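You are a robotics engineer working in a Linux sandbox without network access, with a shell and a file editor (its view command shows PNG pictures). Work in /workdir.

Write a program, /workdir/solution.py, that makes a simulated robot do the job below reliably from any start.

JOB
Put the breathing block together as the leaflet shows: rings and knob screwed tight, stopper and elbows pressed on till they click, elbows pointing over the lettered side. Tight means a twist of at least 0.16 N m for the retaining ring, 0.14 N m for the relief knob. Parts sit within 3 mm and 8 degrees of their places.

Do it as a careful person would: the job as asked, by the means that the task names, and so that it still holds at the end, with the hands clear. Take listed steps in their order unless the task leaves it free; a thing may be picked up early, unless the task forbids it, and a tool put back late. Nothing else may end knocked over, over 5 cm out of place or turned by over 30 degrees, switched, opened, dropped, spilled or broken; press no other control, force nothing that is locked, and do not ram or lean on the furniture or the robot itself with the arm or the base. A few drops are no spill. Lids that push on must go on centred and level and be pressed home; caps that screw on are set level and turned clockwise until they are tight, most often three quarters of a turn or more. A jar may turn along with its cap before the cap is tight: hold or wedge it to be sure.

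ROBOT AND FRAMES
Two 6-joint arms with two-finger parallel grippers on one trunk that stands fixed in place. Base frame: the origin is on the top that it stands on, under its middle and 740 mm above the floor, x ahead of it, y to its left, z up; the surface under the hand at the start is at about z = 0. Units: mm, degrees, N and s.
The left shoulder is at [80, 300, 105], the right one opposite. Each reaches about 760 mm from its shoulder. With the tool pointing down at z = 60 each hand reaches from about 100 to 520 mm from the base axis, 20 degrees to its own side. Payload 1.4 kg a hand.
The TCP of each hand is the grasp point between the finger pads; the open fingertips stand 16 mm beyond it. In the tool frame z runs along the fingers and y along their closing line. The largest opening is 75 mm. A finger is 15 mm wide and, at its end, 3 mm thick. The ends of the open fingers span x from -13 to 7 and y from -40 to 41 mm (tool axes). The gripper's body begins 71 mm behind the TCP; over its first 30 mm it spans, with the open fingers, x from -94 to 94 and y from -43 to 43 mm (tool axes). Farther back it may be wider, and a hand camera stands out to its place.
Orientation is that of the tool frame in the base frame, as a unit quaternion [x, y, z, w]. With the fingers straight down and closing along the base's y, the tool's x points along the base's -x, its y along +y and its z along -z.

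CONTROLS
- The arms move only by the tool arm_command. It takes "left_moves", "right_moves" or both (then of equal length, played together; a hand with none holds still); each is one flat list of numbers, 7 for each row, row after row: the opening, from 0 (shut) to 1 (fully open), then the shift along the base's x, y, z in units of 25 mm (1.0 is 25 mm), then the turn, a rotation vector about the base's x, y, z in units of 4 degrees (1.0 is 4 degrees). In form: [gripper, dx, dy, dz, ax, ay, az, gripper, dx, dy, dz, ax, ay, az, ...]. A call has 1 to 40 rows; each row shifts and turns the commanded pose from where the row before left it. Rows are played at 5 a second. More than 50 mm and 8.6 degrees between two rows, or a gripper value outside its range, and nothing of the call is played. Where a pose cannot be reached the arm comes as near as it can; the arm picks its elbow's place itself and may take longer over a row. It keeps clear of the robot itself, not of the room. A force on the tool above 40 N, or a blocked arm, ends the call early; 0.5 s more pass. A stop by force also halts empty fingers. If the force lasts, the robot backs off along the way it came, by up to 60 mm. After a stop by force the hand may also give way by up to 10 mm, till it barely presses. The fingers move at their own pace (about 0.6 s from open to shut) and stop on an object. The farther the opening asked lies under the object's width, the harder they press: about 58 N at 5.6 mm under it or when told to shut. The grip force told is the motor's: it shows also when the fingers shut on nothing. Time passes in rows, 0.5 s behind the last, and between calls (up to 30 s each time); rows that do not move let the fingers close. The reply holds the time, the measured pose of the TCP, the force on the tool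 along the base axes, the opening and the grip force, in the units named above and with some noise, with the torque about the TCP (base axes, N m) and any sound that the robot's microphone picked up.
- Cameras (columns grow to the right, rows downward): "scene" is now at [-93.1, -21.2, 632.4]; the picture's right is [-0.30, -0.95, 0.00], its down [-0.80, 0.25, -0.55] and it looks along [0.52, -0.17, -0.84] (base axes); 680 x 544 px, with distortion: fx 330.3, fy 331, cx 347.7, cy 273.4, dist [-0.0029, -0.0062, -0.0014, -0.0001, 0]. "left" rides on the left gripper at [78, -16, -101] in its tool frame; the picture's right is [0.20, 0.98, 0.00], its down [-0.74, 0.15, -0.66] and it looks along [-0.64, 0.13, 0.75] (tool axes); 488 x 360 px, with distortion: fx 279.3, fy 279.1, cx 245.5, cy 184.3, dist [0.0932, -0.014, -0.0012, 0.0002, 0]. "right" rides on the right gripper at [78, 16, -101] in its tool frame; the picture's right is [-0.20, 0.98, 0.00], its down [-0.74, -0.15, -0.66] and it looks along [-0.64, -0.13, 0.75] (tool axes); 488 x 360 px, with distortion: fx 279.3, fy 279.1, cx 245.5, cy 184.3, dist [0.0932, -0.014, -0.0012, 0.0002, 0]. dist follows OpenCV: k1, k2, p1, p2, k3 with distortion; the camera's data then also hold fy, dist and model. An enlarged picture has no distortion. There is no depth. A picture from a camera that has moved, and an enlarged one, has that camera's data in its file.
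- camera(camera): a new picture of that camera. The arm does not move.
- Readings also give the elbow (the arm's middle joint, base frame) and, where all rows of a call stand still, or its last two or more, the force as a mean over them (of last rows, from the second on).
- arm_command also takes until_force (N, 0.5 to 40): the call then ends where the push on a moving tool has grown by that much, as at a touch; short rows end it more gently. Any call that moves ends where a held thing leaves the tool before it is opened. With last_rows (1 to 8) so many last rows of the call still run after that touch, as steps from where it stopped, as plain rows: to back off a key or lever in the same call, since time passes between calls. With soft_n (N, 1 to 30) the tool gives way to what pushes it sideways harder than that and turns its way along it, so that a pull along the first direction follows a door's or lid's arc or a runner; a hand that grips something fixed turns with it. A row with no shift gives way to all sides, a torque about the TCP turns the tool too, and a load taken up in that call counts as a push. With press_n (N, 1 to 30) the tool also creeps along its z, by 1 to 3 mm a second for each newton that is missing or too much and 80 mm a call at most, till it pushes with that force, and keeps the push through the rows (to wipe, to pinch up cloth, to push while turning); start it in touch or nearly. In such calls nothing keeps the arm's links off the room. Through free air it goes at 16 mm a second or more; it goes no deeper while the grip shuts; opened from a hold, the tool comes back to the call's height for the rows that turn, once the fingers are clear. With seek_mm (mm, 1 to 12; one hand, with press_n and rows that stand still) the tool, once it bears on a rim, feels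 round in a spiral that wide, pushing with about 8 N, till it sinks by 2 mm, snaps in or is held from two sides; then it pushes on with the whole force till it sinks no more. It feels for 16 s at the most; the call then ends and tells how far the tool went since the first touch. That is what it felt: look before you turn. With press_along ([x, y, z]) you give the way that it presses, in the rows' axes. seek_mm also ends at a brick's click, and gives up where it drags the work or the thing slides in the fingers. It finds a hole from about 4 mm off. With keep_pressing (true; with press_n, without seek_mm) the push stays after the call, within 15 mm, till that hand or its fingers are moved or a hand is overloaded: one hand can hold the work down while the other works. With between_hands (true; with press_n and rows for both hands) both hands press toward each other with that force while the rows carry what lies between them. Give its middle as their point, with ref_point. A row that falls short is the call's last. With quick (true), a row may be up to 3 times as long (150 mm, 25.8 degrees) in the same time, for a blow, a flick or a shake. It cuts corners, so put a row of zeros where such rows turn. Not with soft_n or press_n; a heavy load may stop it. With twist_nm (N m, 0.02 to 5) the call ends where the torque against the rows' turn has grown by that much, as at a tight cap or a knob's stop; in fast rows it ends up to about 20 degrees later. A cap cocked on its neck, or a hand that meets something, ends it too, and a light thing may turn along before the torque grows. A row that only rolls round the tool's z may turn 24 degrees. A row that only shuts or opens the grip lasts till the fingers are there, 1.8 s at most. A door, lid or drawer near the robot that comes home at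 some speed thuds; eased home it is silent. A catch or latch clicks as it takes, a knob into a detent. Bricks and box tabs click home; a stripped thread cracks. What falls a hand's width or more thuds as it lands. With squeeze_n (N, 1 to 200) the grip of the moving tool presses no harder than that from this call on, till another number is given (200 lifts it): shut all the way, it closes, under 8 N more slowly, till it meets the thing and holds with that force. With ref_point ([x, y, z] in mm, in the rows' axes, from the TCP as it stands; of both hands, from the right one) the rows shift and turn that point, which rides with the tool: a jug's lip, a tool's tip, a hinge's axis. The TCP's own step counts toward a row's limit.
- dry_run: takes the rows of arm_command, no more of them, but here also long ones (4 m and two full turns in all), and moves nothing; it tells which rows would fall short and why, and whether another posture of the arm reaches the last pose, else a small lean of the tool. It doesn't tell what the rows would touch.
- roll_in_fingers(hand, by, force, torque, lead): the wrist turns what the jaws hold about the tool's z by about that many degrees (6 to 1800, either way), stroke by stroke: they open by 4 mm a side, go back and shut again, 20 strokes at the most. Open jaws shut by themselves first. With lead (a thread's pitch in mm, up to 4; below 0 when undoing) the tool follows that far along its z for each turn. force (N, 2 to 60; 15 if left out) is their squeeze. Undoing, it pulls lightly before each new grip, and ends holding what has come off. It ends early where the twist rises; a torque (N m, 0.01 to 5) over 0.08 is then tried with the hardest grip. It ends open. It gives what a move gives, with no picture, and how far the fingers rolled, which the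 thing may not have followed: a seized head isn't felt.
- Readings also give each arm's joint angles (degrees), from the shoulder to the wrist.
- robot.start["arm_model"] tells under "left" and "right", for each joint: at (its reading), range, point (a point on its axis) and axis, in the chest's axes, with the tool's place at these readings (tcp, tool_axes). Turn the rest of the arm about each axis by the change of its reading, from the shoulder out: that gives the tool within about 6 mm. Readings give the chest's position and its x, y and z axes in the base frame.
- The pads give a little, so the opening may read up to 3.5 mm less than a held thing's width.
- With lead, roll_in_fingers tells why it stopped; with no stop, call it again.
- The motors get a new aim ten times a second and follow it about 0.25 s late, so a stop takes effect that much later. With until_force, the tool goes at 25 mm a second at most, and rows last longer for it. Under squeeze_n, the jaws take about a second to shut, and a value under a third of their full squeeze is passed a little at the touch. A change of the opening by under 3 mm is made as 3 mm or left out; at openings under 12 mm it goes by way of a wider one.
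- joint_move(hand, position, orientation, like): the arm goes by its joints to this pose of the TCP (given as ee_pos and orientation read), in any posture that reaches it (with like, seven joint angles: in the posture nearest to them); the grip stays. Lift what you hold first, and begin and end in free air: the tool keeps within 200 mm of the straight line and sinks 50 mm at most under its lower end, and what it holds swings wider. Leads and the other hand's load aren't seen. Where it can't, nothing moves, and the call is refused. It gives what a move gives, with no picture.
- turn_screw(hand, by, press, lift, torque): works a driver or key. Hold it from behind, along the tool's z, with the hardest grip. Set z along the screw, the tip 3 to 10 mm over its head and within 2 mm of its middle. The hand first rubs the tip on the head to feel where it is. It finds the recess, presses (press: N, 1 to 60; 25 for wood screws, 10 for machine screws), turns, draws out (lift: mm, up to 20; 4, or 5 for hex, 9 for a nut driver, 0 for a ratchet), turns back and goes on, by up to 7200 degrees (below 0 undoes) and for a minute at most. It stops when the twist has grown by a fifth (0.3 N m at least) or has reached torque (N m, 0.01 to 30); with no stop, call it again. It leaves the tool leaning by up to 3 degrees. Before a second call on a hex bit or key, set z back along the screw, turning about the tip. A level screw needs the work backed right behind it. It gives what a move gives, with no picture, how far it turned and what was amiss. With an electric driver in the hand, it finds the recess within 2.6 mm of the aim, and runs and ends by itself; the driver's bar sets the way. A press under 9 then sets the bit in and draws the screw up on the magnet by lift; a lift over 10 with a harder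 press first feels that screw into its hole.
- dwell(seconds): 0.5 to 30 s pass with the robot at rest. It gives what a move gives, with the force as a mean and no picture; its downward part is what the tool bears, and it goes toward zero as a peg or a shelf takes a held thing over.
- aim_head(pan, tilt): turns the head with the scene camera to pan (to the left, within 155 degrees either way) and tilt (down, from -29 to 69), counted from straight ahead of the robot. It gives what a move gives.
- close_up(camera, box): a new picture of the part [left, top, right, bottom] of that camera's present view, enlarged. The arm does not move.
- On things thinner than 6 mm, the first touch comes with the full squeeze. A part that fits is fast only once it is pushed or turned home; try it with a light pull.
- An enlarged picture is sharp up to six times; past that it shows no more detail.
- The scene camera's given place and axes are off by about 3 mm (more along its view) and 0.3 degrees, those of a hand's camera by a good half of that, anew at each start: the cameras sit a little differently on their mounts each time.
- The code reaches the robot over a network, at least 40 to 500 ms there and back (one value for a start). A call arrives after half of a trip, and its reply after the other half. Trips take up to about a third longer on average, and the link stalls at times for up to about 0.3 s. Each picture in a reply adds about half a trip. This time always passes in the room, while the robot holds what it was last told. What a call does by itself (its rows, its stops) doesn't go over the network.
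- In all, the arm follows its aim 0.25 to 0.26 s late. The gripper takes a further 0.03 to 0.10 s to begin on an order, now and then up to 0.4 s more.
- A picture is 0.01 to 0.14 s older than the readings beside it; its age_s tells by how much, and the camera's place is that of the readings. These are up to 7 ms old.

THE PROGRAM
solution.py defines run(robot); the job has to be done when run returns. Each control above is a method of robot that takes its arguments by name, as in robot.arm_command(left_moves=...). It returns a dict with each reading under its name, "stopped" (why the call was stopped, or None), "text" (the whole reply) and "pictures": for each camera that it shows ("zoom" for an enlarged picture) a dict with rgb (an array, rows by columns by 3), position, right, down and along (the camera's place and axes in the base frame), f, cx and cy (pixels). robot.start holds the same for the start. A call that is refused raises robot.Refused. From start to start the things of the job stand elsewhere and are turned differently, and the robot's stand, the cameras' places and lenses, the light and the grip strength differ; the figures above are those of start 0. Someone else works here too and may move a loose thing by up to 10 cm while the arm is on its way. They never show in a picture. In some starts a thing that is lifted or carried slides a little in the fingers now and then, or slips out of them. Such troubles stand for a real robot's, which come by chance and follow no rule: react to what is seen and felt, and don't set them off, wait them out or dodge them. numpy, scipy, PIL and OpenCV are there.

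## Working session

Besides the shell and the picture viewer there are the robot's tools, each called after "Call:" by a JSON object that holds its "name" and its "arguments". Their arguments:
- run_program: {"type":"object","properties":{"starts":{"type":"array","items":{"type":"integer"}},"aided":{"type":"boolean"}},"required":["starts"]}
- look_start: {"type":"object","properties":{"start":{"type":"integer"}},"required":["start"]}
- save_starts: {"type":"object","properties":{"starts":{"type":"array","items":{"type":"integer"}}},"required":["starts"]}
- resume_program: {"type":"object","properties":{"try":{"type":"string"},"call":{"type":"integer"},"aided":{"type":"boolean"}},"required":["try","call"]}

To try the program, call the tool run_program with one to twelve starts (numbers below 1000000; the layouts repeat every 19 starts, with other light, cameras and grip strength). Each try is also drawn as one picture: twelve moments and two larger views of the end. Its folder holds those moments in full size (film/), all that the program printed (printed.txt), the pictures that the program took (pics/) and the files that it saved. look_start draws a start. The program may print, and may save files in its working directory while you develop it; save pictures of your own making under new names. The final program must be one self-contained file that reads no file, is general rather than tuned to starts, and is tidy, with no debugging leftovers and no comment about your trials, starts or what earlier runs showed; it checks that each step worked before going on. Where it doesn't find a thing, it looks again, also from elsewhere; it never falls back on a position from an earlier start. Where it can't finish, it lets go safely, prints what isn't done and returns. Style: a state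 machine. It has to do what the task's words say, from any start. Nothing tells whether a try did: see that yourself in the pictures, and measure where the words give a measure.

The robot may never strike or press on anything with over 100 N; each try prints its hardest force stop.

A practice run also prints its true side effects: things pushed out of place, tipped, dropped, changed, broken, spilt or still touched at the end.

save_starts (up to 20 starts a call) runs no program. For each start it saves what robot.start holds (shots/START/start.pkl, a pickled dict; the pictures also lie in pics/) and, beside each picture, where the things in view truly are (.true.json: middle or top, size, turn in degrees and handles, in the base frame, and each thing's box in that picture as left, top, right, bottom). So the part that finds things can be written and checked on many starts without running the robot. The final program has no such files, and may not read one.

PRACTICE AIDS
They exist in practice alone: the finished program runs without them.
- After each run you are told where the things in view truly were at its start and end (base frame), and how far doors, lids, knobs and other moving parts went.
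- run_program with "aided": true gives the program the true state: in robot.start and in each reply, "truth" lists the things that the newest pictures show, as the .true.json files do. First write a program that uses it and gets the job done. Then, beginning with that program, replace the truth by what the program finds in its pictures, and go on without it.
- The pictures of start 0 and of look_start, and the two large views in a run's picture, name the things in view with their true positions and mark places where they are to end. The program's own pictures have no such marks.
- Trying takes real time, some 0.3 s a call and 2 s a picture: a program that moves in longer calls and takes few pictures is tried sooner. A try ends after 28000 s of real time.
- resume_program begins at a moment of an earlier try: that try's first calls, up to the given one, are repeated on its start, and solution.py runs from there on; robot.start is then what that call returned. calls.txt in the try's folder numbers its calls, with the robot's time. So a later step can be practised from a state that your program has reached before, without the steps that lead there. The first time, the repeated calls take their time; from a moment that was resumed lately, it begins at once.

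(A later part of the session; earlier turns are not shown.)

```bash
cd /workdir; cat src/a_geometry.py src/b_shapes.py src/c_vision.py
```

```text
"""Put the breathing block together as its leaflet shows.

The scene camera finds the block and the loose parts. The hand cameras calibrate the arms on the
block, guide each grasp, and measure the held part against its port before it goes in. All seeing
is done by fitting the known outlines of the things to the edges in a picture.
Units are mm, degrees, N and N m. Poses are 4 x 4 matrices.
"""
from contextlib import suppress
from copy import copy
from dataclasses import dataclass
from enum import Enum
from itertools import islice, product

import cv2
import numpy as np
from numpy.linalg import inv, norm
from scipy.optimize import least_squares
from scipy.spatial.transform import Rotation


class Setback(Exception):
    """A step did not go as it should."""


# ---------------------------------------------------------------------------------- poses

X, Y, Z = np.eye(3)


def pose(place=(0, 0, 0), turn=(0, 0, 0)):
    """Pose, or stack of poses, from a place and a rotation vector."""
    place, turn = np.broadcast_arrays(np.asarray(place, float), np.asarray(turn, float))
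    shape = place.shape[:-1]
    result = np.zeros(shape + (4, 4))
    result[..., :3, :3] = Rotation.from_rotvec(np.radians(turn).reshape(-1, 3)).as_matrix().reshape(shape + (3, 3))
    result[..., :3, 3] = place
    result[..., 3, 3] = 1
    return result


def about(axis, degrees):
    return pose(turn=np.multiply.outer(degrees, axis))


def along(axis, distance):
    return pose(np.multiply.outer(distance, axis))


def apply(frame, points):
    """Points given in a frame, or in each of a stack of frames, as seen from outside it."""
    points = np.asarray(points, float)
    if points.ndim == 1:
        return frame[..., :3, :3] @ points + frame[..., :3, 3]
    return points @ frame[..., :3, :3].swapaxes(-1, -2) + frame[..., None, :3, 3]


def change(old, new):
    """Shift and rotation vector, in the outer axes, that lead from one pose to another."""
    turn = new[..., :3, :3] @ old[..., :3, :3].swapaxes(-1, -2)
    turn = Rotation.from_matrix(turn.reshape(-1, 3, 3)).as_rotvec(degrees=True).reshape(turn.shape[:-1])
    return np.concatenate([new[..., :3, 3] - old[..., :3, 3], turn], -1)


def changed(old, step, pivot=(0, 0, 0)):
    """A pose shifted and turned, in the outer axes, about a point of its own."""
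    centre = apply(old, pivot)
    return pose(centre + step[..., :3], step[..., 3:]) @ pose(-centre) @ old


def yaw_of(frame):
    """Bearing of a frame that leans about its y axis or about its x axis."""
    return wrapped(bearing(frame[:, 1]) - 90) if abs(frame[2, 1]) < 0.8 else bearing(frame[:, 0])


def lean_of(frame):
    return np.degrees(np.arccos(np.clip(frame[..., 2, 2], -1, 1)))


def lean_toward(frame, yaw):
    """By how much a frame's z axis leans toward a bearing."""
    return bearing((about(Z, -yaw) @ frame)[..., 2::-2, 2])


def bearing(vector):
    return np.degrees(np.arctan2(vector[..., 1], vector[..., 0]))


def wrapped(degrees):
    return (degrees + 180) % 360 - 180


def aligning(a, b):
    """The shortest rotation that takes direction a to direction b."""
    axis = np.cross(a, b)
    return about(axis / (norm(axis) + 1e-12), np.degrees(np.arctan2(norm(axis), a @ b)))


# ---------------------------------------------------------------------------------- shapes

class Turned:
    """A solid of revolution. Its profile runs up the outside, as (radius, height) corners."""

    def __init__(self, profile, place=pose(), unseen=(), clear=False):
        self.profile = np.array(profile, float)
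        self.place, self.clear = place, clear
        self.circles = [c for i, c in enumerate(self.profile) if c[0] > 0 and i not in unseen]
        self.radius, self.top = self.profile.max(0)
        self.foot = self.profile[:, 1].min()

    def edges(self, eye, step):
        """Points and tangents of the circles and of the side outlines."""
        eye = apply(inv(self.place), eye)
        points, tangents = [], []
        for radius, height in self.circles:
            a = np.linspace(0, 2 * np.pi, max(6, int(2 * np.pi * radius / step)), endpoint=False) + height
            points.append(np.c_[radius * np.cos(a), radius * np.sin(a), height + 0 * a])
            tangents.append(np.c_[-np.sin(a), np.cos(a), 0 * a])
        for (radius, low), (_, high) in zip(self.profile, self.profile[1:]):
            if high - low > 4 and radius < norm(eye[:2]):
                heights = np.linspace(low + 1, high - 1, max(2, int((high - low) / step)))
                for side in (-1, 1):
                    a = np.arctan2(eye[1], eye[0]) + side * np.arccos(radius / norm(eye[:2]))
                    points.append(np.outer(heights, Z) + [radius * np.cos(a), radius * np.sin(a), 0])
                    tangents.append(np.tile(Z, (len(heights), 1)))
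        return apply(self.place, np.vstack(points)), np.vstack(tangents) @ self.place[:3, :3].T

    def hides(self, points, eye):
        hidden = np.zeros(len(points), bool)
        if self.clear:
            return hidden
        back = inv(self.place)
        points = apply(back, points)
        rays = apply(back, eye) - points
        rays /= norm(rays, axis=1, keepdims=True)
        middle = Z * (self.top + self.foot) / 2
        near = norm(np.cross(middle - points, rays), axis=1) < np.hypot(self.radius, self.top - middle[2])
        p, d = points[near], rays[near]
        (r0, z0), (dr, dz) = self.profile[:-1].T, np.diff(self.profile, axis=0).T
        dz = np.where(abs(dz) < 1e-3, 1e-3, dz)
        u, v = r0 + dr / dz * (p[:, 2:] - z0), dr / dz * d[:, 2:]
        a = (d[:, :2] ** 2).sum(1, keepdims=True) - v * v + 1e-12
        b = (p[:, :2] * d[:, :2]).sum(1, keepdims=True) - u * v
        square = b * b - a * ((p[:, :2] ** 2).sum(1, keepdims=True) - u * u)
        for side in (-1, 1):
            way = (side * np.sqrt(abs(square)) - b) / a
            share = (p[:, 2:] + way * d[:, 2:] - z0) / dz
            hidden[near] |= ((square > 0) & (way > 0.35) & (share >= 0) & (share <= 1)).any(1)
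        return hidden


class Lines:
    """Straight edges, given as pairs of end points."""

    def __init__(self, ends):
        self.ends = np.array(ends, float)
        self.length = norm(self.ends[:, 1] - self.ends[:, 0], axis=1).sum()

    def edges(self, eye, step):
        points, tangents = [], []
        for a, b in self.ends:
            shares = np.linspace(0.08, 0.92, max(2, int(norm(b - a) / step)))
            points.append(a + np.outer(shares, b - a))
            tangents.append(np.tile((b - a) / norm(b - a), (len(shares), 1)))
        return np.vstack(points), np.vstack(tangents)

    def hides(self, points, eye):
        return np.zeros(len(points), bool)


def rectangle(half, height):
    corners = [(x * half[0], y * half[1], height) for x, y in ((1, 1), (-1, 1), (-1, -1), (1, -1), (1, 1))]
    return Lines(list(zip(corners, corners[1:])))


class Box:
    """A box that stands on the origin. It only hides things."""

    def __init__(self, half, height):
        self.corners = np.array([(-half[0], -half[1], 0), (*half, height)])

    def edges(self, eye, step):
        return np.zeros((2, 0, 3))

    def hides(self, points, eye):
        ways = (self.corners[:, None] - points) / (eye - points + 1e-9)
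        return np.maximum(ways.min(0).max(1), 0) < ways.max(0).min(1)


class Shape:
    """Several pieces in one frame."""

    def __init__(self, *pieces):
        self.pieces = pieces

    def edges(self, eye, step):
        points, tangents = map(np.vstack, zip(*(piece.edges(eye, step) for piece in self.pieces)))
        shown = ~self.hides(points, eye)
        return points[shown], tangents[shown]

    def hides(self, points, eye):
        return np.any([piece.hides(points, eye) for piece in self.pieces], axis=0)


class Placed:
    """A shape at a pose."""

    def __init__(self, shape, place):
        self.shape, self.place = shape, place

    def edges(self, eye, step):
        points, tangents = self.shape.edges(apply(inv(self.place), eye), step)
        return apply(self.place, points), tangents @ self.place[:3, :3].T

    def hides(self, points, eye):
        back = inv(self.place)
        return self.shape.hides(apply(back, points), apply(back, eye))


class Fingers(Lines):
    """Both fingers at one opening, in the tool frame."""
    CORNERS = np.array([(8.36, 21.0, -50.06), (8.15, 6.32, -14.47), (7.93, 1.64, 12.61), (7.2, -0.78, 12.56),
                        (-2.62, -0.91, 12.35), (-15.03, -0.88, -1.37), (-41.88, 0.91, -31.27)])

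    def __init__(self, opening):
        self.half = opening / 2
        corners = self.CORNERS + Y * self.half
        super().__init__([(a * side, b * side) for side in (X + Y + Z, X - Y + Z)
                          for a, b in zip(corners, corners[1:])])

    def hides(self, points, eye):
        rays = eye - points
        way = (8 - points[:, 0]) / rays[:, 0]
        _, y, z = (points + way[:, None] * rays).T
        thickness = np.interp(z, (-50, -14, 13), (22, 7.3, 2.7))
        hidden = (way > 0) & (z < 13.5) & (abs(y) > self.half - 1.5) & (abs(y) < self.half + thickness)
        hidden |= (way > 0) & (z < -56)
        for side in (-1, 1):
            way = (side * (self.half - 1.5) - points[:, 1]) / (rays[:, 1] + 1e-9)
            x, _, z = (points + way[:, None] * rays).T
            hidden |= (way > 0) & (x < 8) & (z < 14) & (z < 17 + 1.1 * x)
        return hidden


# ---------------------------------------------------------------------------------- seeing

@dataclass
class Fit:
    """A fitted pose. The score is the share of the outline that lies on edges of the picture."""
    place: np.ndarray
    score: float = 0.0


class Lens:
    """Projection of one picture."""

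    def __init__(self, picture, place=None):
        self.size = np.array(picture["rgb"].shape[1::-1])
        self.focal = np.array([picture["f"], picture.get("fy", picture["f"])])
        self.centre = np.array([picture["cx"], picture["cy"]])
        self.distortion = picture.get("dist", np.zeros(5))
        if place is None:
            axes = np.array([picture["right"], picture["down"], picture["along"]]).T
            place = pose(picture["position"], Rotation.from_matrix(axes).as_rotvec(degrees=True))
        self.place, self.eye = place, place[:3, 3]

    def depth(self, points):
        return (points - self.eye) @ self.place[:3, 2]

    def pixels(self, points):
        local = (points - self.eye) @ self.place[:3, :3]
        x, y = np.moveaxis(np.clip(local[..., :2] / np.maximum(local[..., 2:], 1e-3), -2, 2), -1, 0)
        k1, k2, p1, p2, k3 = self.distortion
        r = x * x + y * y
        k = 1 + r * (k1 + r * (k2 + r * k3)) + 2 * p1 * y + 2 * p2 * x
        return np.stack([x * k + p2 * r, y * k + p1 * r], -1) * self.focal + self.centre

    def on_level(self, pixel, height):
        """The point at a given height that a pixel shows."""
        aim = np.array(pixel, float)
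        for _ in range(4):
            ray = self.place[:3, :3] @ np.r_[(aim - self.centre) / self.focal, 1]
            aim += pixel - self.pixels(self.eye + ray)
        return self.eye + ray * (height - self.eye[2]) / min(ray[2], -1e-3)

    def shows(self, pixels, border=3):
        return ((pixels > border) & (pixels < self.size - 1 - border)).all(-1)

    def box_round(self, point, radius):
        """The part of the picture, enlarged six times at most, that holds a ball."""
        half = np.clip(radius * self.focal[1] / max(self.depth(point), 1) / self.size[1], 1 / 12, 1 / 2) * self.size
        middle = np.clip(self.pixels(point), half, self.size - half)
        return np.r_[middle - half, middle + half].tolist()


class View(Lens):
    """A picture with its edges. Covers are the shapes that may stand before what is sought."""
    BINS = 8

    def __init__(self, picture, place=None, covers=()):
        super().__init__(picture, place)
        self.picture, self.covers = picture, list(covers)
        image = cv2.GaussianBlur(picture["rgb"].astype(np.float32), (0, 0), 0.8)
        self.dx, self.dy = cv2.Scharr(image, -1, 1, 0) / 32, cv2.Scharr(image, -1, 0, 1) / 32
        self.slope = np.sqrt((self.dx ** 2 + self.dy ** 2).mean(-1))
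        self.grain = float(np.clip(np.quantile(self.slope[::3, ::3], 0.4), 0.3, 1.5))
        self.hsv = cv2.cvtColor(image / 255, cv2.COLOR_RGB2HSV)
        self.maps, self.masks = self.direction_maps(), {}

    def covered(self, covers):
        view = copy(self)
        view.covers = covers
        return view

    def tinted(self, tint):
        """Mask of the pixels at or beside a colour."""
        if tint not in self.masks:
            off = self.hsv - np.float32(tint[::2])
            off[..., 0] = wrapped(off[..., 0])
            self.masks[tint] = cv2.dilate((abs(off) <= tint[1::2]).all(-1).astype(np.uint8), np.ones((5, 5)))
        return self.masks[tint]

    def sample(self, layer, pixels):
        flat = pixels.astype(np.float32).reshape(len(pixels), -1, 2)
        return cv2.remap(layer, flat, None, cv2.INTER_CUBIC).reshape(pixels.shape[:-1] + layer.shape[2:])

    def outline(self, shape, place, step, covered=True):
        """Visible edge points of a shape, with their pixels and their normals in the picture."""
        points, tangents = Placed(shape, place).edges(self.eye, step)
        shown = self.shows(self.pixels(points))
        for cover in self.covers if covered else ():
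            shown[shown] = ~cover.hides(points[shown], self.eye)
        points, tangents = points[shown], tangents[shown]
        pixels = self.pixels(points)
        run = self.pixels(points + 0.05 * tangents) - pixels
        return points, pixels, run[:, ::-1] * (1, -1) / (norm(run, axis=1, keepdims=True) + 1e-12)

    @staticmethod
    def sides(pixels, normals):
        """Which of eight ways each point of an outline faces."""
        offsets = pixels - pixels.sum(0) / max(len(pixels), 1)
        return (bearing(normals * np.sign((offsets * normals).sum(1, keepdims=True))) // 45 % 8).astype(int)

    def direction_maps(self):
        """For each direction, a blurred map of the edges that run that way."""
        strength = np.maximum(self.slope - 1.5 * self.grain, 0)
        strength /= strength + 4 * self.grain
        angle = np.arctan2(2 * (self.dx * self.dy).sum(-1), (self.dx ** 2 - self.dy ** 2).sum(-1))
        return np.array([cv2.GaussianBlur(strength * (np.maximum(np.cos(angle - a), 0) ** 2 - 0.25), (0, 0), 1.3)
                         for a in np.linspace(0, 2 * np.pi, self.BINS, endpoint=False, dtype=np.float32)])

    def search(self, lines, spots, yaws, tint=None):
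        """Likely poses of a large shape of straight edges among spots and yaws, the best first."""
        maps = self.maps * (1 if tint is None else self.tinted(tint))
        maps = np.array([cv2.GaussianBlur(layer, (0, 0), 1.5) for layer in maps])
        scores = []
        for yaw in yaws:
            points, tangents = Placed(lines, about(Z, yaw)).edges(self.eye, lines.length / 60)
            pixels = self.pixels(spots[:, None] + points)
            run = self.pixels(spots[:, None] + points + tangents) - pixels
            bins = np.round((bearing(run) + 90) / 180 * self.BINS).astype(int) % self.BINS
            x, y = np.moveaxis(np.clip(np.round(pixels).astype(int), 0, self.size - 1), -1, 0)
            scores.append((maps[bins, y, x] * self.shows(pixels)).mean(1))
        turns, scores = np.argmax(scores, 0), np.max(scores, 0)
        while scores.max() > 0:
            best = scores.argmax()
            yield pose(spots[best], Z * yaws[turns[best]])
            scores[norm(spots - spots[best], axis=1) < 20] = 0

    def scan(self, shape, stances, middle, tint, step, reach=60):
        """Likely poses of a small shape anywhere in the picture, the best first. Stances are poses over the origin."""
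        mask = self.tinted(tint)
        maps, found = self.maps * mask, []
        for cell in np.mgrid[reach:self.size[0] + reach:2 * reach, reach:self.size[1] + reach:2 * reach].reshape(2, -1).T:
            x, y = cell = np.minimum(cell, self.size - reach)
            if not mask[y - reach:y + reach, x - reach:x + reach].any():
                continue
            for stance in stances:
                centre = apply(stance, middle)
                spot = self.on_level(cell, centre[2])
                if self.depth(spot) > 2 * self.focal[0]:
                    break
                _, pixels, normals = self.outline(shape, pose(spot - centre) @ stance, step, covered=False)
                sides = self.sides(pixels, normals) // 2      # a match on all sides counts for more than a strong one on a few
                scores = sum(np.sqrt(np.maximum(self.shift_scores(maps, pixels[sides == side], normals[sides == side], reach), 0))
                             for side in range(4))
                shift = np.array(cv2.minMaxLoc(scores)[3]) - reach
                found.append(Fit(pose(self.on_level(cell + shift, centre[2]) - centre) @ stance, scores.max()))
        return sorted(found, key=lambda fit: -fit.score)

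    def shift_scores(self, maps, pixels, normals, reach):
        """How well an outline matches at each shift of up to so many pixels."""
        bins = np.round(bearing(normals) / 180 * self.BINS).astype(int) % self.BINS
        scores = np.zeros((2 * reach + 1, 2 * reach + 1), np.float32)
        for (x, y), k in zip((np.round(pixels).astype(int) - reach).tolist(), bins):
            patch = maps[k][max(y, 0):y + 2 * reach + 1, max(x, 0):x + 2 * reach + 1]
            top, left = max(-y, 0), max(-x, 0)
            scores[top:top + patch.shape[0], left:left + patch.shape[1]] += patch
        return scores / max(len(pixels), 1)

    def crossings(self, pixels, normals, reach, count):
        """Offsets and weights of the strongest edges met along each normal."""
        ways = np.arange(-reach - 1, reach + 1.01, 0.5)
        probes = pixels[:, None] + normals[:, None] * ways[:, None]
        dx, dy = self.sample(self.dx, probes), self.sample(self.dy, probes)
        nx, ny = normals.T.astype(np.float32)[:, :, None, None]
        across = np.sqrt(((dx * nx + dy * ny) ** 2).mean(-1))
        aslant = np.sqrt(((dy * nx - dx * ny) ** 2).mean(-1))
        a, b, c = across[:, :-2], across[:, 1:-1], across[:, 2:]
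        strength = np.maximum(b - 1.5 * aslant[:, 1:-1] - self.grain, 0)
        weights = np.where((b > a) & (b >= c), strength / (strength + 3 * self.grain), 0)
        offsets = ways[1:-1] + 0.25 * (a - c) / np.minimum(a - 2 * b + c, -1e-6)
        best = np.argsort(-weights, 1)[:, :count]
        return np.take_along_axis(offsets, best, 1).astype(np.float32), np.take_along_axis(weights, best, 1)

    def rates(self, points, pivot):
        """Pixels that each point moves for a unit of shift, and of turn about the pivot."""
        arms = np.radians(points - pivot)
        moves = np.stack([axis + 0 * arms for axis in (X, Y, Z)] + [np.cross(axis, arms) for axis in (X, Y, Z)], 1)
        return (self.pixels(points[:, None] + 0.01 * moves) - self.pixels(points)[:, None]) / 0.01

    def locate(self, shape, guess, doubt, middle, step, peaks=2):
        """Fit a shape near a guessed pose. Doubt gives the guess's likely error in shift and turn."""
        doubt = np.maximum(np.array(doubt, float), 1e-3)
        points, pixels, normals = self.outline(shape, guess, step)
        if len(points) < 20:
            return Fit(guess)
        prior = np.diag(doubt ** -2)
        rate = self.rates(points, apply(guess, middle)).mean(0)
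        spread = inv(prior + rate @ rate.T / 2)
        reach = int(np.clip(3 * norm(rate * doubt[:, None], axis=0).max(), 3, 120))
        scores = self.shift_scores(self.maps, pixels, normals, reach)
        tops = np.argwhere((scores == cv2.dilate(scores, np.ones((11, 11)))) & (scores >= 0.6 * scores.max()))
        tops = sorted(tops, key=lambda top: -scores[tuple(top)])[:peaks]
        scatter = np.random.default_rng(0).normal(size=(40, 6)) @ np.linalg.cholesky(spread).T
        scatter[0] = 0
        fits = [Fit(guess)]
        for top in tops:
            fit = Fit(changed(guess, spread @ rate @ (top[::-1] - reach) / 2, middle))
            for trials, span, blur in ((scatter, 14, 3.0), (0.3 * scatter[:10], 5, 1.5), (scatter[:1], 3, 0.8)):
                fit = self.refine(shape, fit.place, guess, prior, middle, step, trials, span, blur)
            fits.append(fit)
        return max(fits, key=lambda fit: fit.score)

    def refine(self, shape, place, guess, prior, middle, step, trials, span, blur):
        """Draw the outline onto the nearest edges from several trial poses and keep the best."""
        points, pixels, normals = self.outline(shape, place, step)
        if len(points) < 20:
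            return Fit(place)
        offsets, weights = self.crossings(pixels, normals, span, 2 + span // 4)
        slopes = np.einsum("nij,nj->ni", self.rates(points, apply(place, middle)), normals)
        drift = change(guess @ pose(middle), place @ pose(middle))
        trust = 300 / max(len(points), 150)
        for width in np.geomspace(blur, max(blur / 2.5, 0.7), 8):
            misses = offsets - (trials @ slopes.T).astype(np.float32)[..., None]
            pulls = weights * np.exp(misses ** 2 * np.float32(-0.5 / width ** 2))
            nearest = pulls.argmax(-1)[..., None]
            miss, pull = (np.take_along_axis(a, nearest, -1)[..., 0] for a in (misses, pulls))
            stiffness = trust * (pull[:, None] * slopes.T) @ slopes + prior
            force = trust * (pull * miss) @ slopes - (drift + trials) @ prior
            trials = trials + np.linalg.solve(stiffness, force[..., None])[..., 0]
        best = pull.sum(1).argmax()
        return Fit(changed(place, trials[best], middle), float(pull[best].mean()))

    def tally(self, shape, place, step):
        """The points of a placed shape that lie within about a millimetre of an edge, less those that do not."""
        _, pixels, normals = self.outline(shape, place, step)
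        if len(pixels) < 20:
            return 0.0
        scale = self.focal[0] / self.depth(place[:3, 3])
        offsets, weights = self.crossings(pixels, normals, int(2 * scale) + 1, 3)
        return ((weights * np.exp(-(offsets / 1.2 / scale) ** 2)).max(1) - 0.3).sum()

    def support(self, shape, place, tint, step):
        """How well a placed shape is borne out by edges of its colour on all of its sides."""
        _, pixels, normals = self.outline(shape, place, step)
        whole = self.pixels(Placed(shape, place).edges(self.eye, step)[0])
        if len(pixels) < max(20, 0.35 * len(whole)) or self.shows(whole).mean() < 0.7:
            return 0.0
        offsets, weights = self.crossings(pixels, normals, 3, 2)
        pulls = (weights * np.exp(-offsets ** 2)).max(1)
        sides = self.sides(pixels, normals)
        counts = np.bincount(sides)
        shares = (np.bincount(sides, pulls) + pulls.mean()) / (counts + 1)
        x, y = np.round(pixels).astype(int).T
        return float(np.sqrt(self.tinted(tint)[y, x].mean()) / np.mean(1 / (shares + 0.02)))
```

```bash
cd /workdir; cat src/d_parts.py src/e_arm.py src/f_bench.py
```

```text
# ---------------------------------------------------------------------------------- the kit

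def port(x, y, outer, bore, top, floor):
    return Turned([(outer, 40), (outer, top - 0.9), (outer - 0.9, top), (bore + 1.2, top), (bore, top - 1.2),
                   (bore, 40), (floor, 40.25), (0, 40.25)], pose((x, y, 0)), unseen=(5,))


# The block's frame is on the table under its middle. Its lettered side faces along -y.
PORTS = {
    "INSP valve": port(-82, 30, 23.1, 18.9, 56, 11.9),
    "EXP valve": port(0, 30, 23.1, 18.9, 56, 11.9),
    "relief": port(82, 30, 17.1, 10.95, 62, 6.85),
    "INSP": port(-82, -42, 13.5, 9.5, 54, 5.9),
    "EXP": port(0, -42, 13.5, 9.5, 54, 5.9),
    "oxygen": port(82, -42, 13.0, 8.5, 50, 5.9),
}
VALVES, RELIEF, HOSES, OXYGEN = ("INSP valve", "EXP valve"), ("relief",), ("INSP", "EXP"), ("oxygen",)
BLOCK_HALF, BLOCK_TOP = (120, 70), 40
BLOCK, BLOCK_RIM = Shape(*PORTS.values(), Box(BLOCK_HALF, BLOCK_TOP - 1)), rectangle(BLOCK_HALF, BLOCK_TOP)

TRAY_HALF, TRAY_FLOOR, TRAY_TOP = (130, 120), 8, 14
TRAY_MAT = rectangle((125, 115), 10)

# The leaflet leans back. Its frame is at the middle of its lower edge.
LEAFLET_HALF, LEAFLET_TOP = 210, np.array([0, 134, 265])
LEAFLET = Lines([[X * x + LEAFLET_TOP * v / 297 for x in (-210, 210)] for v in (0, 96, 183, 270, 297)]
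                + [[X * x + LEAFLET_TOP * v / 297 for v in (0, 297)] for x in (-210, -200, -120, 40, 200, 210)]
                + [[X * x + LEAFLET_TOP * v / 297 for v in (96, 270)] for x in (-40, 120)])

# Colours, as the middle and the half width of their hue, saturation and value.
MINT, GREEN = (152, 22, 0.45, 0.25, 0.7, 0.35), (138, 20, 0.8, 0.25, 0.5, 0.45)
BLUE, RED, YELLOW = (215, 20, 0.75, 0.3, 0.6, 0.45), (5, 20, 0.75, 0.3, 0.6, 0.45), (48, 22, 0.75, 0.3, 0.6, 0.45)
BLACK, WHITE = (0, 180, 0.5, 0.5, 0, 0.38), (0, 180, 0, 0.25, 1, 0.5)
GREY, CLEAR = (0, 180, 0, 0.28, 0.5, 0.42), (0, 180, 0, 0.42, 1, 0.75)


@dataclass(eq=False)
class Kind:
    """A kind of part. Its frame is at the middle of its foot, with z up as it is mounted."""
    name: str
    ports: tuple
    joint: str          # loose, screw or press
    tint: tuple
    shape: Shape
    width: float        # where it is gripped
    hold: float         # height on the part that the fingertips reach down to
    entry: float        # height of its foot over the table where it first meets its port
    rest: float         # height of its foot when it is home
    clarity: float = 0.6        # the usual score of its outline
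    either_way_up: bool = False

    def __post_init__(self):
        self.body = self.shape.pieces[0]
        self.round = len(self.shape.pieces) == 1
        self.height, self.radius = self.body.top, self.body.radius
        self.middle = Z * self.height / 2
        self.size = np.hypot(self.radius if self.round else SPOUT.top, self.height / 2)
        radii, heights = self.body.profile.T
        self.tipping = np.degrees(np.arctan2(radii[heights == 0].max(), self.height / 2))
        self.belly = heights[radii.argmax()]

    def lowest(self, place):
        """Height of its lowest point."""
        ups = [(place @ piece.place)[2] for piece in self.shape.pieces]
        return min(up[3] + min(piece.profile @ (-norm(up[:2]), up[2])) for piece, up in zip(self.shape.pieces, ups))

    def grounded(self, place, level):
        return along(Z, level - self.lowest(place)) @ place

    def stances(self, how):
        """The ways in which it may be turned when it stands, has fallen on level ground, or leans on something."""
        if how == "upright":
            leans = [pose()]
        elif how == "askew":
            leans = list(about(Y, np.arange(20, 90 if self.either_way_up else 180, 28)))
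        else:
            hull = cv2.convexHull(np.float32(np.r_[self.body.profile, self.body.profile * (-1, 1)]))[:, 0]
            leans = [about(Y, bearing(side)) for side in np.roll(hull, -1, 0) - hull if side[1] > 8]
            if not self.round:      # it rolls or tips onto its spout
                leans = [about(Y, 90 * side) @ about(Z, 10 * side) for side in (1, -1)] + list(about(X, (33.5, 90)))
            leans += [] if self.either_way_up else [about(Y, 180)]
        return [about(Z, yaw) @ lean for lean in leans
                for yaw in range(0, 1 if self.round and abs(lean[2, 2]) > 0.99 else 360, 30 if how == "askew" else 15)]


SEAT = Kind("valve seat", VALVES, "loose", BLACK, Shape(Turned(
    [(0, 0), (17.5, 0), (18.45, 1), (18.45, 7.9), (15.65, 7.9), (15.65, 24.8), (14.45, 26), (12.55, 26), (4, 26),
     (2.3, 26), (2.3, 39.5), (0.9, 41), (0, 41)])), width=31.3, hold=17, entry=56, rest=40)
DISC = Kind("valve disc", VALVES, "loose", WHITE, Shape(Turned(
    [(2.85, 0), (13.55, 0), (13.55, 2), (6, 2), (6, 12), (2.85, 12), (2.85, 0)], unseen=(6,))),
    width=12, hold=5, entry=81, rest=66, clarity=0.65)
DOME = Kind("valve dome", VALVES, "loose", CLEAR, Shape(Turned(
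    [(17.5, 0), (18.45, 0.9), (18.45, 6), (22.55, 6), (22.55, 9), (18.5, 9), (18.5, 34.2), (17, 35.7), (0, 37),
     (0, 34.7), (16.3, 33.3), (16.3, 0.9)], unseen=(0,), clear=True)), width=37, hold=20, entry=66, rest=50, clarity=0.37)
RING = Kind("retaining ring", VALVES, "screw", BLUE, Shape(Turned(
    [(24.2, 0), (27.95, 0), (27.95, 15.2), (27.15, 16), (19.07, 16), (19.07, 13), (24.2, 13), (24.2, 0)],
    unseen=(7,))), width=55.5, hold=4, entry=73, rest=46.7)
POPPET = Kind("relief poppet", RELIEF, "loose", YELLOW, Shape(Turned(
    [(0, 0), (9.5, 0), (10.5, 1), (10.5, 3.9), (6.17, 3.9), (6.17, 30.65), (4.72, 32), (0, 32)])),
    width=12.3, hold=22, entry=62, rest=40)
SPRING = Kind("relief spring", RELIEF, "loose", GREY, Shape(Turned(
    [(6.9, 0), (9.8, 0), (9.8, 1.9), (9.4, 1.9), (9.4, 27.8), (9.8, 27.8), (9.8, 29.7), (6.9, 29.7), (6.9, 27.8),
     (6.9, 0)], unseen=(3, 4, 9))), width=19.6, hold=19, entry=72, rest=44, clarity=0.55, either_way_up=True)
KNOB = Kind("relief knob", RELIEF, "screw", RED, Shape(Turned(
    [(0, 0), (21.9, 0), (21.9, 29.3), (19.44, 31.9), (12.04, 31.9), (0, 31.9)])),
    width=43.8, hold=14, entry=64, rest=50)
SENSOR = Kind("flow sensor", HOSES, "loose", YELLOW, Shape(Turned(
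    [(5.45, 0), (8, 0), (9, 1), (9, 11.9), (9, 16.1), (9, 27), (8, 28), (5.45, 28), (5.45, 0)], unseen=(8,))),
    width=18, hold=16, entry=54, rest=40, either_way_up=True)
SPOUT = Turned([(10.55, 13), (10.55, 38.4), (8.8, 38.4), (8.8, 13)], pose((0, 0, 24.7), (90, 0, 0)), unseen=(0, 3))
ELBOW = Kind("hose elbow", HOSES, "press", GREY, Shape(Turned(
    [(0, 0), (17, 0), (17, 35), (14, 38), (0, 38)]), SPOUT), width=34, hold=18, entry=68, rest=40, clarity=0.55)
STOPPER = Kind("port stopper", OXYGEN, "press", GREEN, Shape(Turned(
    [(0, 0), (6.7, 0), (7.7, 1), (7.7, 9), (12.95, 9), (12.95, 19.5), (11.45, 21), (0, 21)])),
    width=25.9, hold=13.5, entry=50, rest=41)
KINDS = (SEAT, DISC, DOME, RING, POPPET, SPRING, KNOB, SENSOR, ELBOW, STOPPER)      # in the leaflet's order


# ---------------------------------------------------------------------------------- the arms

LIMITS = np.array([(-145, 145), (-80, 110), (22, 165), (-82, 82), (-75, 75), (-113, 113)], float)
WRIST, TIP = np.array([(-44, 0, -166.3), (0, 0, 14.5)])         # in the tool frame
UPPER_ARM, FOREARM, PALM, CROOK = 264, 252.3, 74, 13.75
FRICTION = np.array([0.15, 0.15, 0.15, 0.45, 0.5, 0.55])         # degrees by which a moving joint trails
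ROW_UNITS = np.array([25, 25, 25, 4, 4, 4])
FULL_OPENING = 75
RISE, PARKED = np.array([(0, -5, 0, 0, 0, 0), (140, 30, 50, 70, 0, 0)], float)
FOLDED = (-12, 97, 68, 0)                                        # shoulder, elbow, nod and sway
TRUNK = ((0, 0, 700, 60), (0, 0, 50, 95))                        # as upright cylinders: x, y, top and radius


def slant(degrees):
    return np.multiply.outer(np.sin(np.radians(degrees)), X) + np.multiply.outer(np.cos(np.radians(degrees)), Z)


def forward(joints):
    """Tool pose over the arm's foot for these joint angles."""
    swing, shoulder, elbow, nod, sway, roll = np.moveaxis(joints, -1, 0)
    pitch = shoulder + elbow + nod
    wrist = (20, 0, 105.1) + UPPER_ARM * slant(shoulder) + FOREARM * slant(shoulder + elbow - CROOK) + PALM * slant(pitch)
    return about(Z, swing) @ pose(wrist) @ about(Y, pitch) @ about(X, sway) @ about(Z, roll) @ pose(-WRIST)


def inverse(tool):
    """Joint angles for a tool pose over the arm's foot. Out of reach, the elbow stays at its limit."""
    wrist = apply(tool, WRIST)
    swing = bearing(wrist)
    local = about(Z, -swing) @ tool
    pitch = np.degrees(np.arctan2(local[..., 0, 2], local[..., 2, 2])) % 360
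    span = apply(local, WRIST) - (20, 0, 105.1) - PALM * slant(pitch)
    cosine = ((span ** 2).sum(-1) - UPPER_ARM ** 2 - FOREARM ** 2) / (2 * UPPER_ARM * FOREARM)
    elbow = np.clip(np.degrees(np.arccos(np.clip(cosine, -1, 1))) + CROOK, *LIMITS[2])
    shoulder = bearing(span[..., ::-2]) - bearing((UPPER_ARM * Z + FOREARM * slant(elbow - CROOK))[..., ::-2])
    sway = -np.degrees(np.arcsin(np.clip(local[..., 1, 2], -1, 1)))
    return np.stack([swing, shoulder, elbow, pitch - shoulder - elbow, sway, bearing(local[..., 1, 1::-1])], -1)


def leeway(joints):
    """Degrees left to the nearest joint limit."""
    return np.minimum(joints - LIMITS[:, 0], LIMITS[:, 1] - joints).min(-1)


def hand(yaw, tilt):
    """Tool orientation with a level closing line, whose fingers lean from straight down toward a bearing."""
    return about(Z, yaw) @ about(Y, 180 - np.asarray(tilt, float))


def sweep(stations, pace=42):
    """Rows of joint angles that pass through stations, at so many mm a row, and ease off at both ends."""
    fine = np.vstack([np.linspace(a, b, 30) for a, b in zip(stations, stations[1:])])
    tools = forward(fine)
    steps = change(tools[:-1], tools[1:])
    rows = np.r_[0, np.maximum(norm(steps[:, :3], axis=1) / pace, norm(steps[:, 3:], axis=1) / 7).cumsum()]
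    count = int(rows[-1]) + 3
    paces = np.minimum(np.minimum(np.arange(count), np.arange(count)[::-1]) + 1, 3)
    return np.array([np.interp(paces.cumsum() / paces.sum() * rows[-1], rows, angle) for angle in fine.T]).T


class Arm:
    """One arm. It keeps a model of where the tool truly is for given readings, and moves by that model."""
    # Likely errors: joint zeros, sag of three joints, backlash of the swing, pose of the foot, pose of the tool.
    DOUBT = np.r_[[2.0] * 6, [0.7] * 3, 0.1, [4.0] * 3, 0.6, 0.6, 0.1, [1.5] * 3, [0.3] * 3]

    def __init__(self, robot, side):
        self.robot, self.side = robot, side
        self.outward = 1 if side == "left" else -1
        self.signs = np.array([-self.outward, 1, 1, 1, -self.outward, -self.outward])
        self.foot = pose(np.multiply(robot.start["arm_model"][side]["point"][0], (1, 1, 0)))
        self.errors, self.backlash = np.zeros(len(self.DOUBT)), 0.0
        self.joints, self.opening = np.zeros(6), FULL_OPENING
        self.read(robot.start)
        self.aim_at(self.joints)
        self.picture, self.calibrated = robot.start["pictures"][side], False
        self.mount = inv(self.tool) @ Lens(self.picture).place

    def read(self, reply):
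        """Take in a reply. The rounded joint angles and the noisy tool pose are merged."""
        angles = (np.delete(reply[self.side + "_joint angles"], 2) - (0, 0, 0, 0, 90, 0)) * self.signs
        turn = Rotation.from_quat(reply[self.side + "_orientation"]).as_rotvec(degrees=True)
        noise = np.array([0.12, 0.12, 0.12, 0.06, 0.06, 0.06])
        miss = change(self.foot @ forward(angles), pose(reply[self.side + "_ee_pos"], turn)) / noise
        rates = self.rates(angles) / noise
        angles += np.linalg.solve(rates @ rates.T + np.eye(6) / 0.035 ** 2, rates @ miss)
        self.backlash = np.clip(self.backlash + (angles[0] - self.joints[0]) / 0.15, -1, 1)
        self.joints, self.reply = angles, reply
        self.width = reply[self.side + "_grip_width"]
        self.force, self.moment = np.array(reply[self.side + "_ft_force"]), np.array(reply[self.side + "_moment"])

    @staticmethod
    def rates(joints):
        """Shift and turn of the tool for a degree of each joint, one row for each."""
        return change(forward(joints), forward(joints + 0.01 * np.eye(6))) / 0.01

    @staticmethod
    def bends(joints, errors):
        upper, fore, palm = np.moveaxis(np.sin(np.radians(joints[..., 1:4].cumsum(-1) - (0, CROOK, 0))), -1, 0)
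        bends = errors[:6] + 0 * joints
        bends[..., 1:4] += errors[6:9] * np.stack([1.4 * upper + fore + 0.3 * palm, fore + 0.3 * palm, palm], -1)
        return bends

    def tool_at(self, joints, errors=None, backlash=0.0):
        errors = self.errors if errors is None else errors
        true = joints + self.bends(joints, errors)
        true[..., 0] -= (0.1 + errors[9]) * backlash
        return self.foot @ pose(errors[10:13], errors[13:16]) @ forward(true) @ pose(errors[16:19], errors[19:])

    def joints_for(self, tool):
        errors = self.errors
        true = inverse(inv(self.foot @ pose(errors[10:13], errors[13:16])) @ tool @ inv(pose(errors[16:19], errors[19:])))
        return true - self.bends(true - self.bends(true, errors), errors)

    @property
    def tool(self):
        return self.tool_at(self.joints, backlash=self.backlash)

    def calibrate(self, sightings):
        """Fit the errors to sightings, each of readings, backlash and the tool pose seen. Tell the misses."""
        joints, backlash, seen = map(np.array, zip(*sightings))

        def misses(errors):
            miss = change(self.tool_at(joints, errors, backlash), seen) / (0.3, 0.3, 0.3, 0.15, 0.15, 0.15)
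            return np.r_[miss.ravel(), errors / self.DOUBT]

        self.errors = least_squares(misses, self.errors, loss="soft_l1", f_scale=2.5).x
        return norm(change(self.tool_at(joints, backlash=backlash), seen)[:, :3], axis=1)

    def aim_at(self, joints):
        """Note that the robot's aim has been set anew."""
        self.aim, self.wanted, self.ways, self.lag = joints, joints, np.zeros(6), np.zeros(6)

    def play(self, aims, **options):
        """Send joint aims as rows, and tell why they were stopped, if they were."""
        for first in range(0, len(aims), 40):
            tools = forward(np.vstack([self.aim, aims[first:first + 40]]))
            rows = np.insert(change(tools[:-1], tools[1:]) / ROW_UNITS, 0, self.opening / FULL_OPENING, 1)
            try:
                self.read(self.robot.arm_command(**{self.side + "_moves": rows.ravel().tolist()}, **options))
            except self.robot.Refused as refusal:
                self.wanted = self.aim - self.lag
                return str(refusal)
            self.aim = aims[first:first + 40][-1]
            short = norm(change(tools[-1], forward(self.joints))[:3]) > 16 + 2 * norm(self.force)
            if self.reply["stopped"] or short:
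                self.aim_at(self.joints)
                return self.reply["stopped"] or "the arm fell short"
        return None

    def follow(self, path, **options):
        """Go through joint angles, leading each joint by its friction and its lasting lag."""
        aims = []
        for joints in path:
            self.ways = np.clip(self.ways + (joints - self.wanted) / FRICTION, -1, 1)
            self.wanted = joints
            aims.append(joints + self.lag + FRICTION * self.ways)
        return self.play(np.clip(aims + aims[-1:], *LIMITS.T), **options)

    def go(self, path, free=True):
        """Follow a path to its end. Moves in free air teach the lasting lag."""
        start = self.wanted
        stopped = self.follow(path)
        if stopped:
            raise Setback(stopped)
        if free:
            miss, rates = self.wanted - self.joints_for(self.tool), self.rates(self.joints)[:, :3]
            wrist = 0.3 * miss[3:] * (abs(self.wanted - start)[3:] > 3)
            rest = np.linalg.solve(rates[:3].T, np.clip(0.6 * miss @ rates, -3, 3) - wrist @ rates[3:])
            self.lag = np.clip(self.lag + np.r_[rest, wrist], -3, 3)

    @property
    def goal(self):
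        return self.tool_at(self.wanted)

    def move(self, goal, pace=12, free=True):
        """Go straight to a tool pose, at so many mm a row."""
        step = change(self.goal, goal)
        rows = int(max(norm(step[:3]) / pace, norm(step[3:]) / 6)) + 1
        self.go(self.joints_for(changed(self.goal, np.outer(np.arange(1, rows + 1) / rows, step))), free)

    def settle(self):
        """Repeat the last aim, with the lag that was learnt, till the tool is about there."""
        for _ in range(4):
            if norm(change(self.goal, self.tool)[:3]) > 2.5:
                self.go([self.wanted])

    def high_way(self, joints):
        """Stations that rise, fold the arm, swing it round high over the bench, and come down to joint angles."""
        start, end = ([angles, angles + RISE, np.r_[angles[0], FOLDED, angles[5]]] for angles in (self.wanted, joints))
        return start + end[::-1]

    def travel(self, joints):
        self.go(sweep(self.high_way(joints)))

    def park(self):
        """Get out of the way. Rows add up small errors in the robot's aim, which a move to a given pose clears."""
        parked = PARKED * (self.outward, 1, 1, 1, 1, 1)
        if abs(self.wanted - parked).max() > 3:
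            self.travel(parked)
            tool = self.foot @ forward(parked)
            with suppress(self.robot.Refused):
                self.read(self.robot.joint_move(hand=self.side, position=tool[:3, 3].tolist(),
                                                orientation=Rotation.from_matrix(tool[:3, :3]).as_quat().tolist()))
                self.aim_at(self.joints if self.reply["stopped"] else parked)

    def grip(self, opening, squeeze=200):
        self.opening = min(opening, FULL_OPENING)
        self.play(np.array([self.aim] * 2), squeeze_n=squeeze)

    def look(self, covers=(), point=None, radius=None):
        """A picture of the hand's camera, enlarged round a point if one is given."""
        place = self.tool @ self.mount
        if point is None:
            picture = self.robot.camera(camera=self.side)["pictures"][self.side]
        else:
            box = Lens(self.picture, place).box_round(point, radius)
            picture = self.robot.close_up(camera=self.side, box=box)["pictures"]["zoom"]
        return View(picture, place, [Placed(Fingers(self.width), self.tool), *covers])

    def find_mount(self):
        """Correct the camera's place on the hand by where it sees the fingers."""
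        view = View(self.look().picture, self.mount)
        fit = view.locate(Fingers(self.width), pose(), (2, 2, 2, 0.15, 0.15, 0.15), view.eye, 1.2)
        if fit.score > 0.4:
            self.mount = inv(fit.place) @ self.mount


# ---------------------------------------------------------------------------------- the bench

@dataclass(eq=False)
class Part:
    kind: Kind
    place: np.ndarray
    merit: float = 1.0      # how clearly it was seen, about 1 for a good sighting
    port: str = None        # set once it is mounted
    hidden: bool = False    # only a hand camera has seen it

    @property
    def middle(self):
        return apply(self.place, self.kind.middle)

    @property
    def lean(self):
        """By how much it has fallen over about its y axis, or zero if it stands."""
        lean = lean_toward(self.place, yaw_of(self.place))
        return lean if abs(lean) > 45 and abs(self.place[2, 1]) < 0.8 else 0.0

    @property
    def turn_doubt(self):
        """The likely error of its yaw, if the yaw shows."""
        return 0 if self.kind.round and abs(self.place[2, 2]) > 0.9 else 8

    def levelled(self):
        """The same part, if it is round turned about its axis till its y axis is level."""
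        return Part(self.kind, self.place @ about(Z, self.kind.round * bearing(-self.place[2])))

    def likenesses(self):
        """Its pose, and for a fallen part the pose that looks the same but rights it the other way round."""
        if self.lean and self.kind.either_way_up:
            return self.place, self.place @ pose(2 * self.kind.middle, X * 180)
        if self.kind.round and abs(self.lean) > 160:
            return self.place, self.place @ about(Z, 180)
        return (self.place,)

    def posts(self):
        """Upright cylinders that enclose the part, each as x, y, top and radius."""
        profile, slope = self.kind.body.profile, np.sin(np.radians(lean_of(self.place)))
        levels, posts = self.kind.height * np.array([0, 0.25, 0.65, 1]), []
        for low, high in zip(levels, levels[1:]):
            radius, ends = profile[profile[:, 1] > low, 0].max(), apply(self.place, np.outer((low, high), Z))
            posts.append((*ends[:, :2].mean(0), ends[:, 2].max() + radius * slope, radius + slope))
        if not self.kind.round:
            posts += [(*apply(self.place @ SPOUT.place, Z * way) + Z * SPOUT.radius, 13) for way in (20, 30)]
        return posts


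def box_distance(frame, points, half):
    """Level distance of points from a rectangle, negative inside it."""
    beyond = abs(apply(inv(frame), points)[..., :2]) - half
    return norm(np.maximum(beyond, 0), axis=-1) + np.minimum(beyond.max(-1), 0)


def table_grid(step):
    return np.mgrid[80:760:step, -780:781:step, 0:1].reshape(3, -1).T.astype(float)


class Bench:
    """Where things are, as last seen."""

    def __init__(self, feet):
        self.feet = feet
        self.block = self.leaflet = None
        self.trays, self.parts = [], []

    def ground(self, point):
        if box_distance(self.block, point, BLOCK_HALF) < 0:
            return BLOCK_TOP
        return TRAY_FLOOR * any(box_distance(tray, point, TRAY_HALF) < 0 for tray in self.trays)

    def seat_of(self, kind, port):
        return self.block @ PORTS[port].place @ along(Z, kind.rest)

    def is_home(self, part, port):
        off = inv(self.seat_of(part.kind, port)) @ part.place
        return norm(off[:3, 3]) < 2.8 and lean_of(off) < 7 and (part.kind.round or abs(yaw_of(off)) < 6)

    def set_block(self, block):
        self.block = block
        for part in self.parts:
            if part.port:
                part.place = self.seat_of(part.kind, part.port)

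    def port_under(self, part):
        return next((port for port in part.kind.ports
                     if norm((self.seat_of(part.kind, port) - part.place)[:2, 3]) < 5), None)

    def block_shape(self):
        """The ports with all that is mounted on them."""
        return Shape(BLOCK, *(Placed(part.kind.shape, PORTS[part.port].place @ along(Z, part.kind.rest))
                              for part in self.parts if part.port))

    def loose(self, kind):
        return [part for part in self.parts if part.kind is kind and not part.port]

    def stack(self, port):
        return sorted((part for part in self.parts if part.port == port), key=lambda part: KINDS.index(part.kind))

    def open_steps(self):
        """What is still to be mounted, and where, in the leaflet's order."""
        done = [(part.kind, part.port) for part in self.parts]
        return [(kind, port) for kind in KINDS for port in kind.ports if (kind, port) not in done]

    def lacking(self, merit=0):
        """The kinds of which too few have been seen so clearly."""
        return [kind for kind in KINDS
                if sum(part.kind is kind and part.merit > merit for part in self.parts) < len(kind.ports)]

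    def covers(self, without=None):
        return [Placed(part.kind.shape, part.place) for part in self.parts if part is not without]

    def has_room_for(self, part):
        """Whether a loose part could lie there: not in a port or in the robot, nor behind the leaflet."""
        if self.leaflet is not None:
            x, y, _ = apply(inv(self.leaflet), part.middle)
            if y > 0 and abs(x) < LEAFLET_HALF + 0.3 * y:
                return False
        half = min(part.kind.radius, part.kind.height / 2) if 0 < abs(part.lean) < 160 else part.kind.radius
        return (all(norm(part.middle[:2] - (self.block @ port.place)[:2, 3]) > port.radius + 0.7 * half
                    for port in PORTS.values())
                and all(norm(part.middle[:2] - foot[:2, 3]) > 70 for foot in (pose(), *self.feet)))

    def rim_distance(self, points):
        """Level distance of points from the nearest rim of a tray."""
        return np.min([abs(box_distance(tray, points, TRAY_HALF) + 2) - 2 for tray in self.trays], axis=0, initial=np.inf)

    def distance(self, points, without=()):
        """Distance of points from the nearest thing that rises from the table or from the floor of a tray."""
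        shape, points = points.shape[:-1], points.reshape(-1, 3)
        x, y, z = np.float32(points.T.copy())
        gap = np.maximum(box_distance(self.block, points, BLOCK_HALF), z - BLOCK_TOP)
        gap = np.minimum(gap, np.maximum(self.rim_distance(points), z - TRAY_TOP))
        if self.leaflet is not None:
            across, back, _ = apply(inv(self.leaflet), points).T
            before = (z * LEAFLET_TOP[1] - back * LEAFLET_TOP[2]) / norm(LEAFLET_TOP)
            gap = np.minimum(gap, np.max([abs(across) - LEAFLET_HALF, z - LEAFLET_TOP[2], before], axis=0) - 4)
        posts = [*TRUNK, *((*foot[:2, 3], 400, 55) for foot in self.feet)]
        posts += [(*apply(self.block @ port.place, Z * port.top), port.radius)
                  for name, port in PORTS.items() if name not in without]
        posts += [post for part in self.parts if part not in without for post in part.posts()]
        for post_x, post_y, top, radius in np.float32(posts):
            gap = np.minimum(gap, np.maximum(np.sqrt((x - post_x) ** 2 + (y - post_y) ** 2) - radius, z - top))
        return gap.reshape(shape)
```

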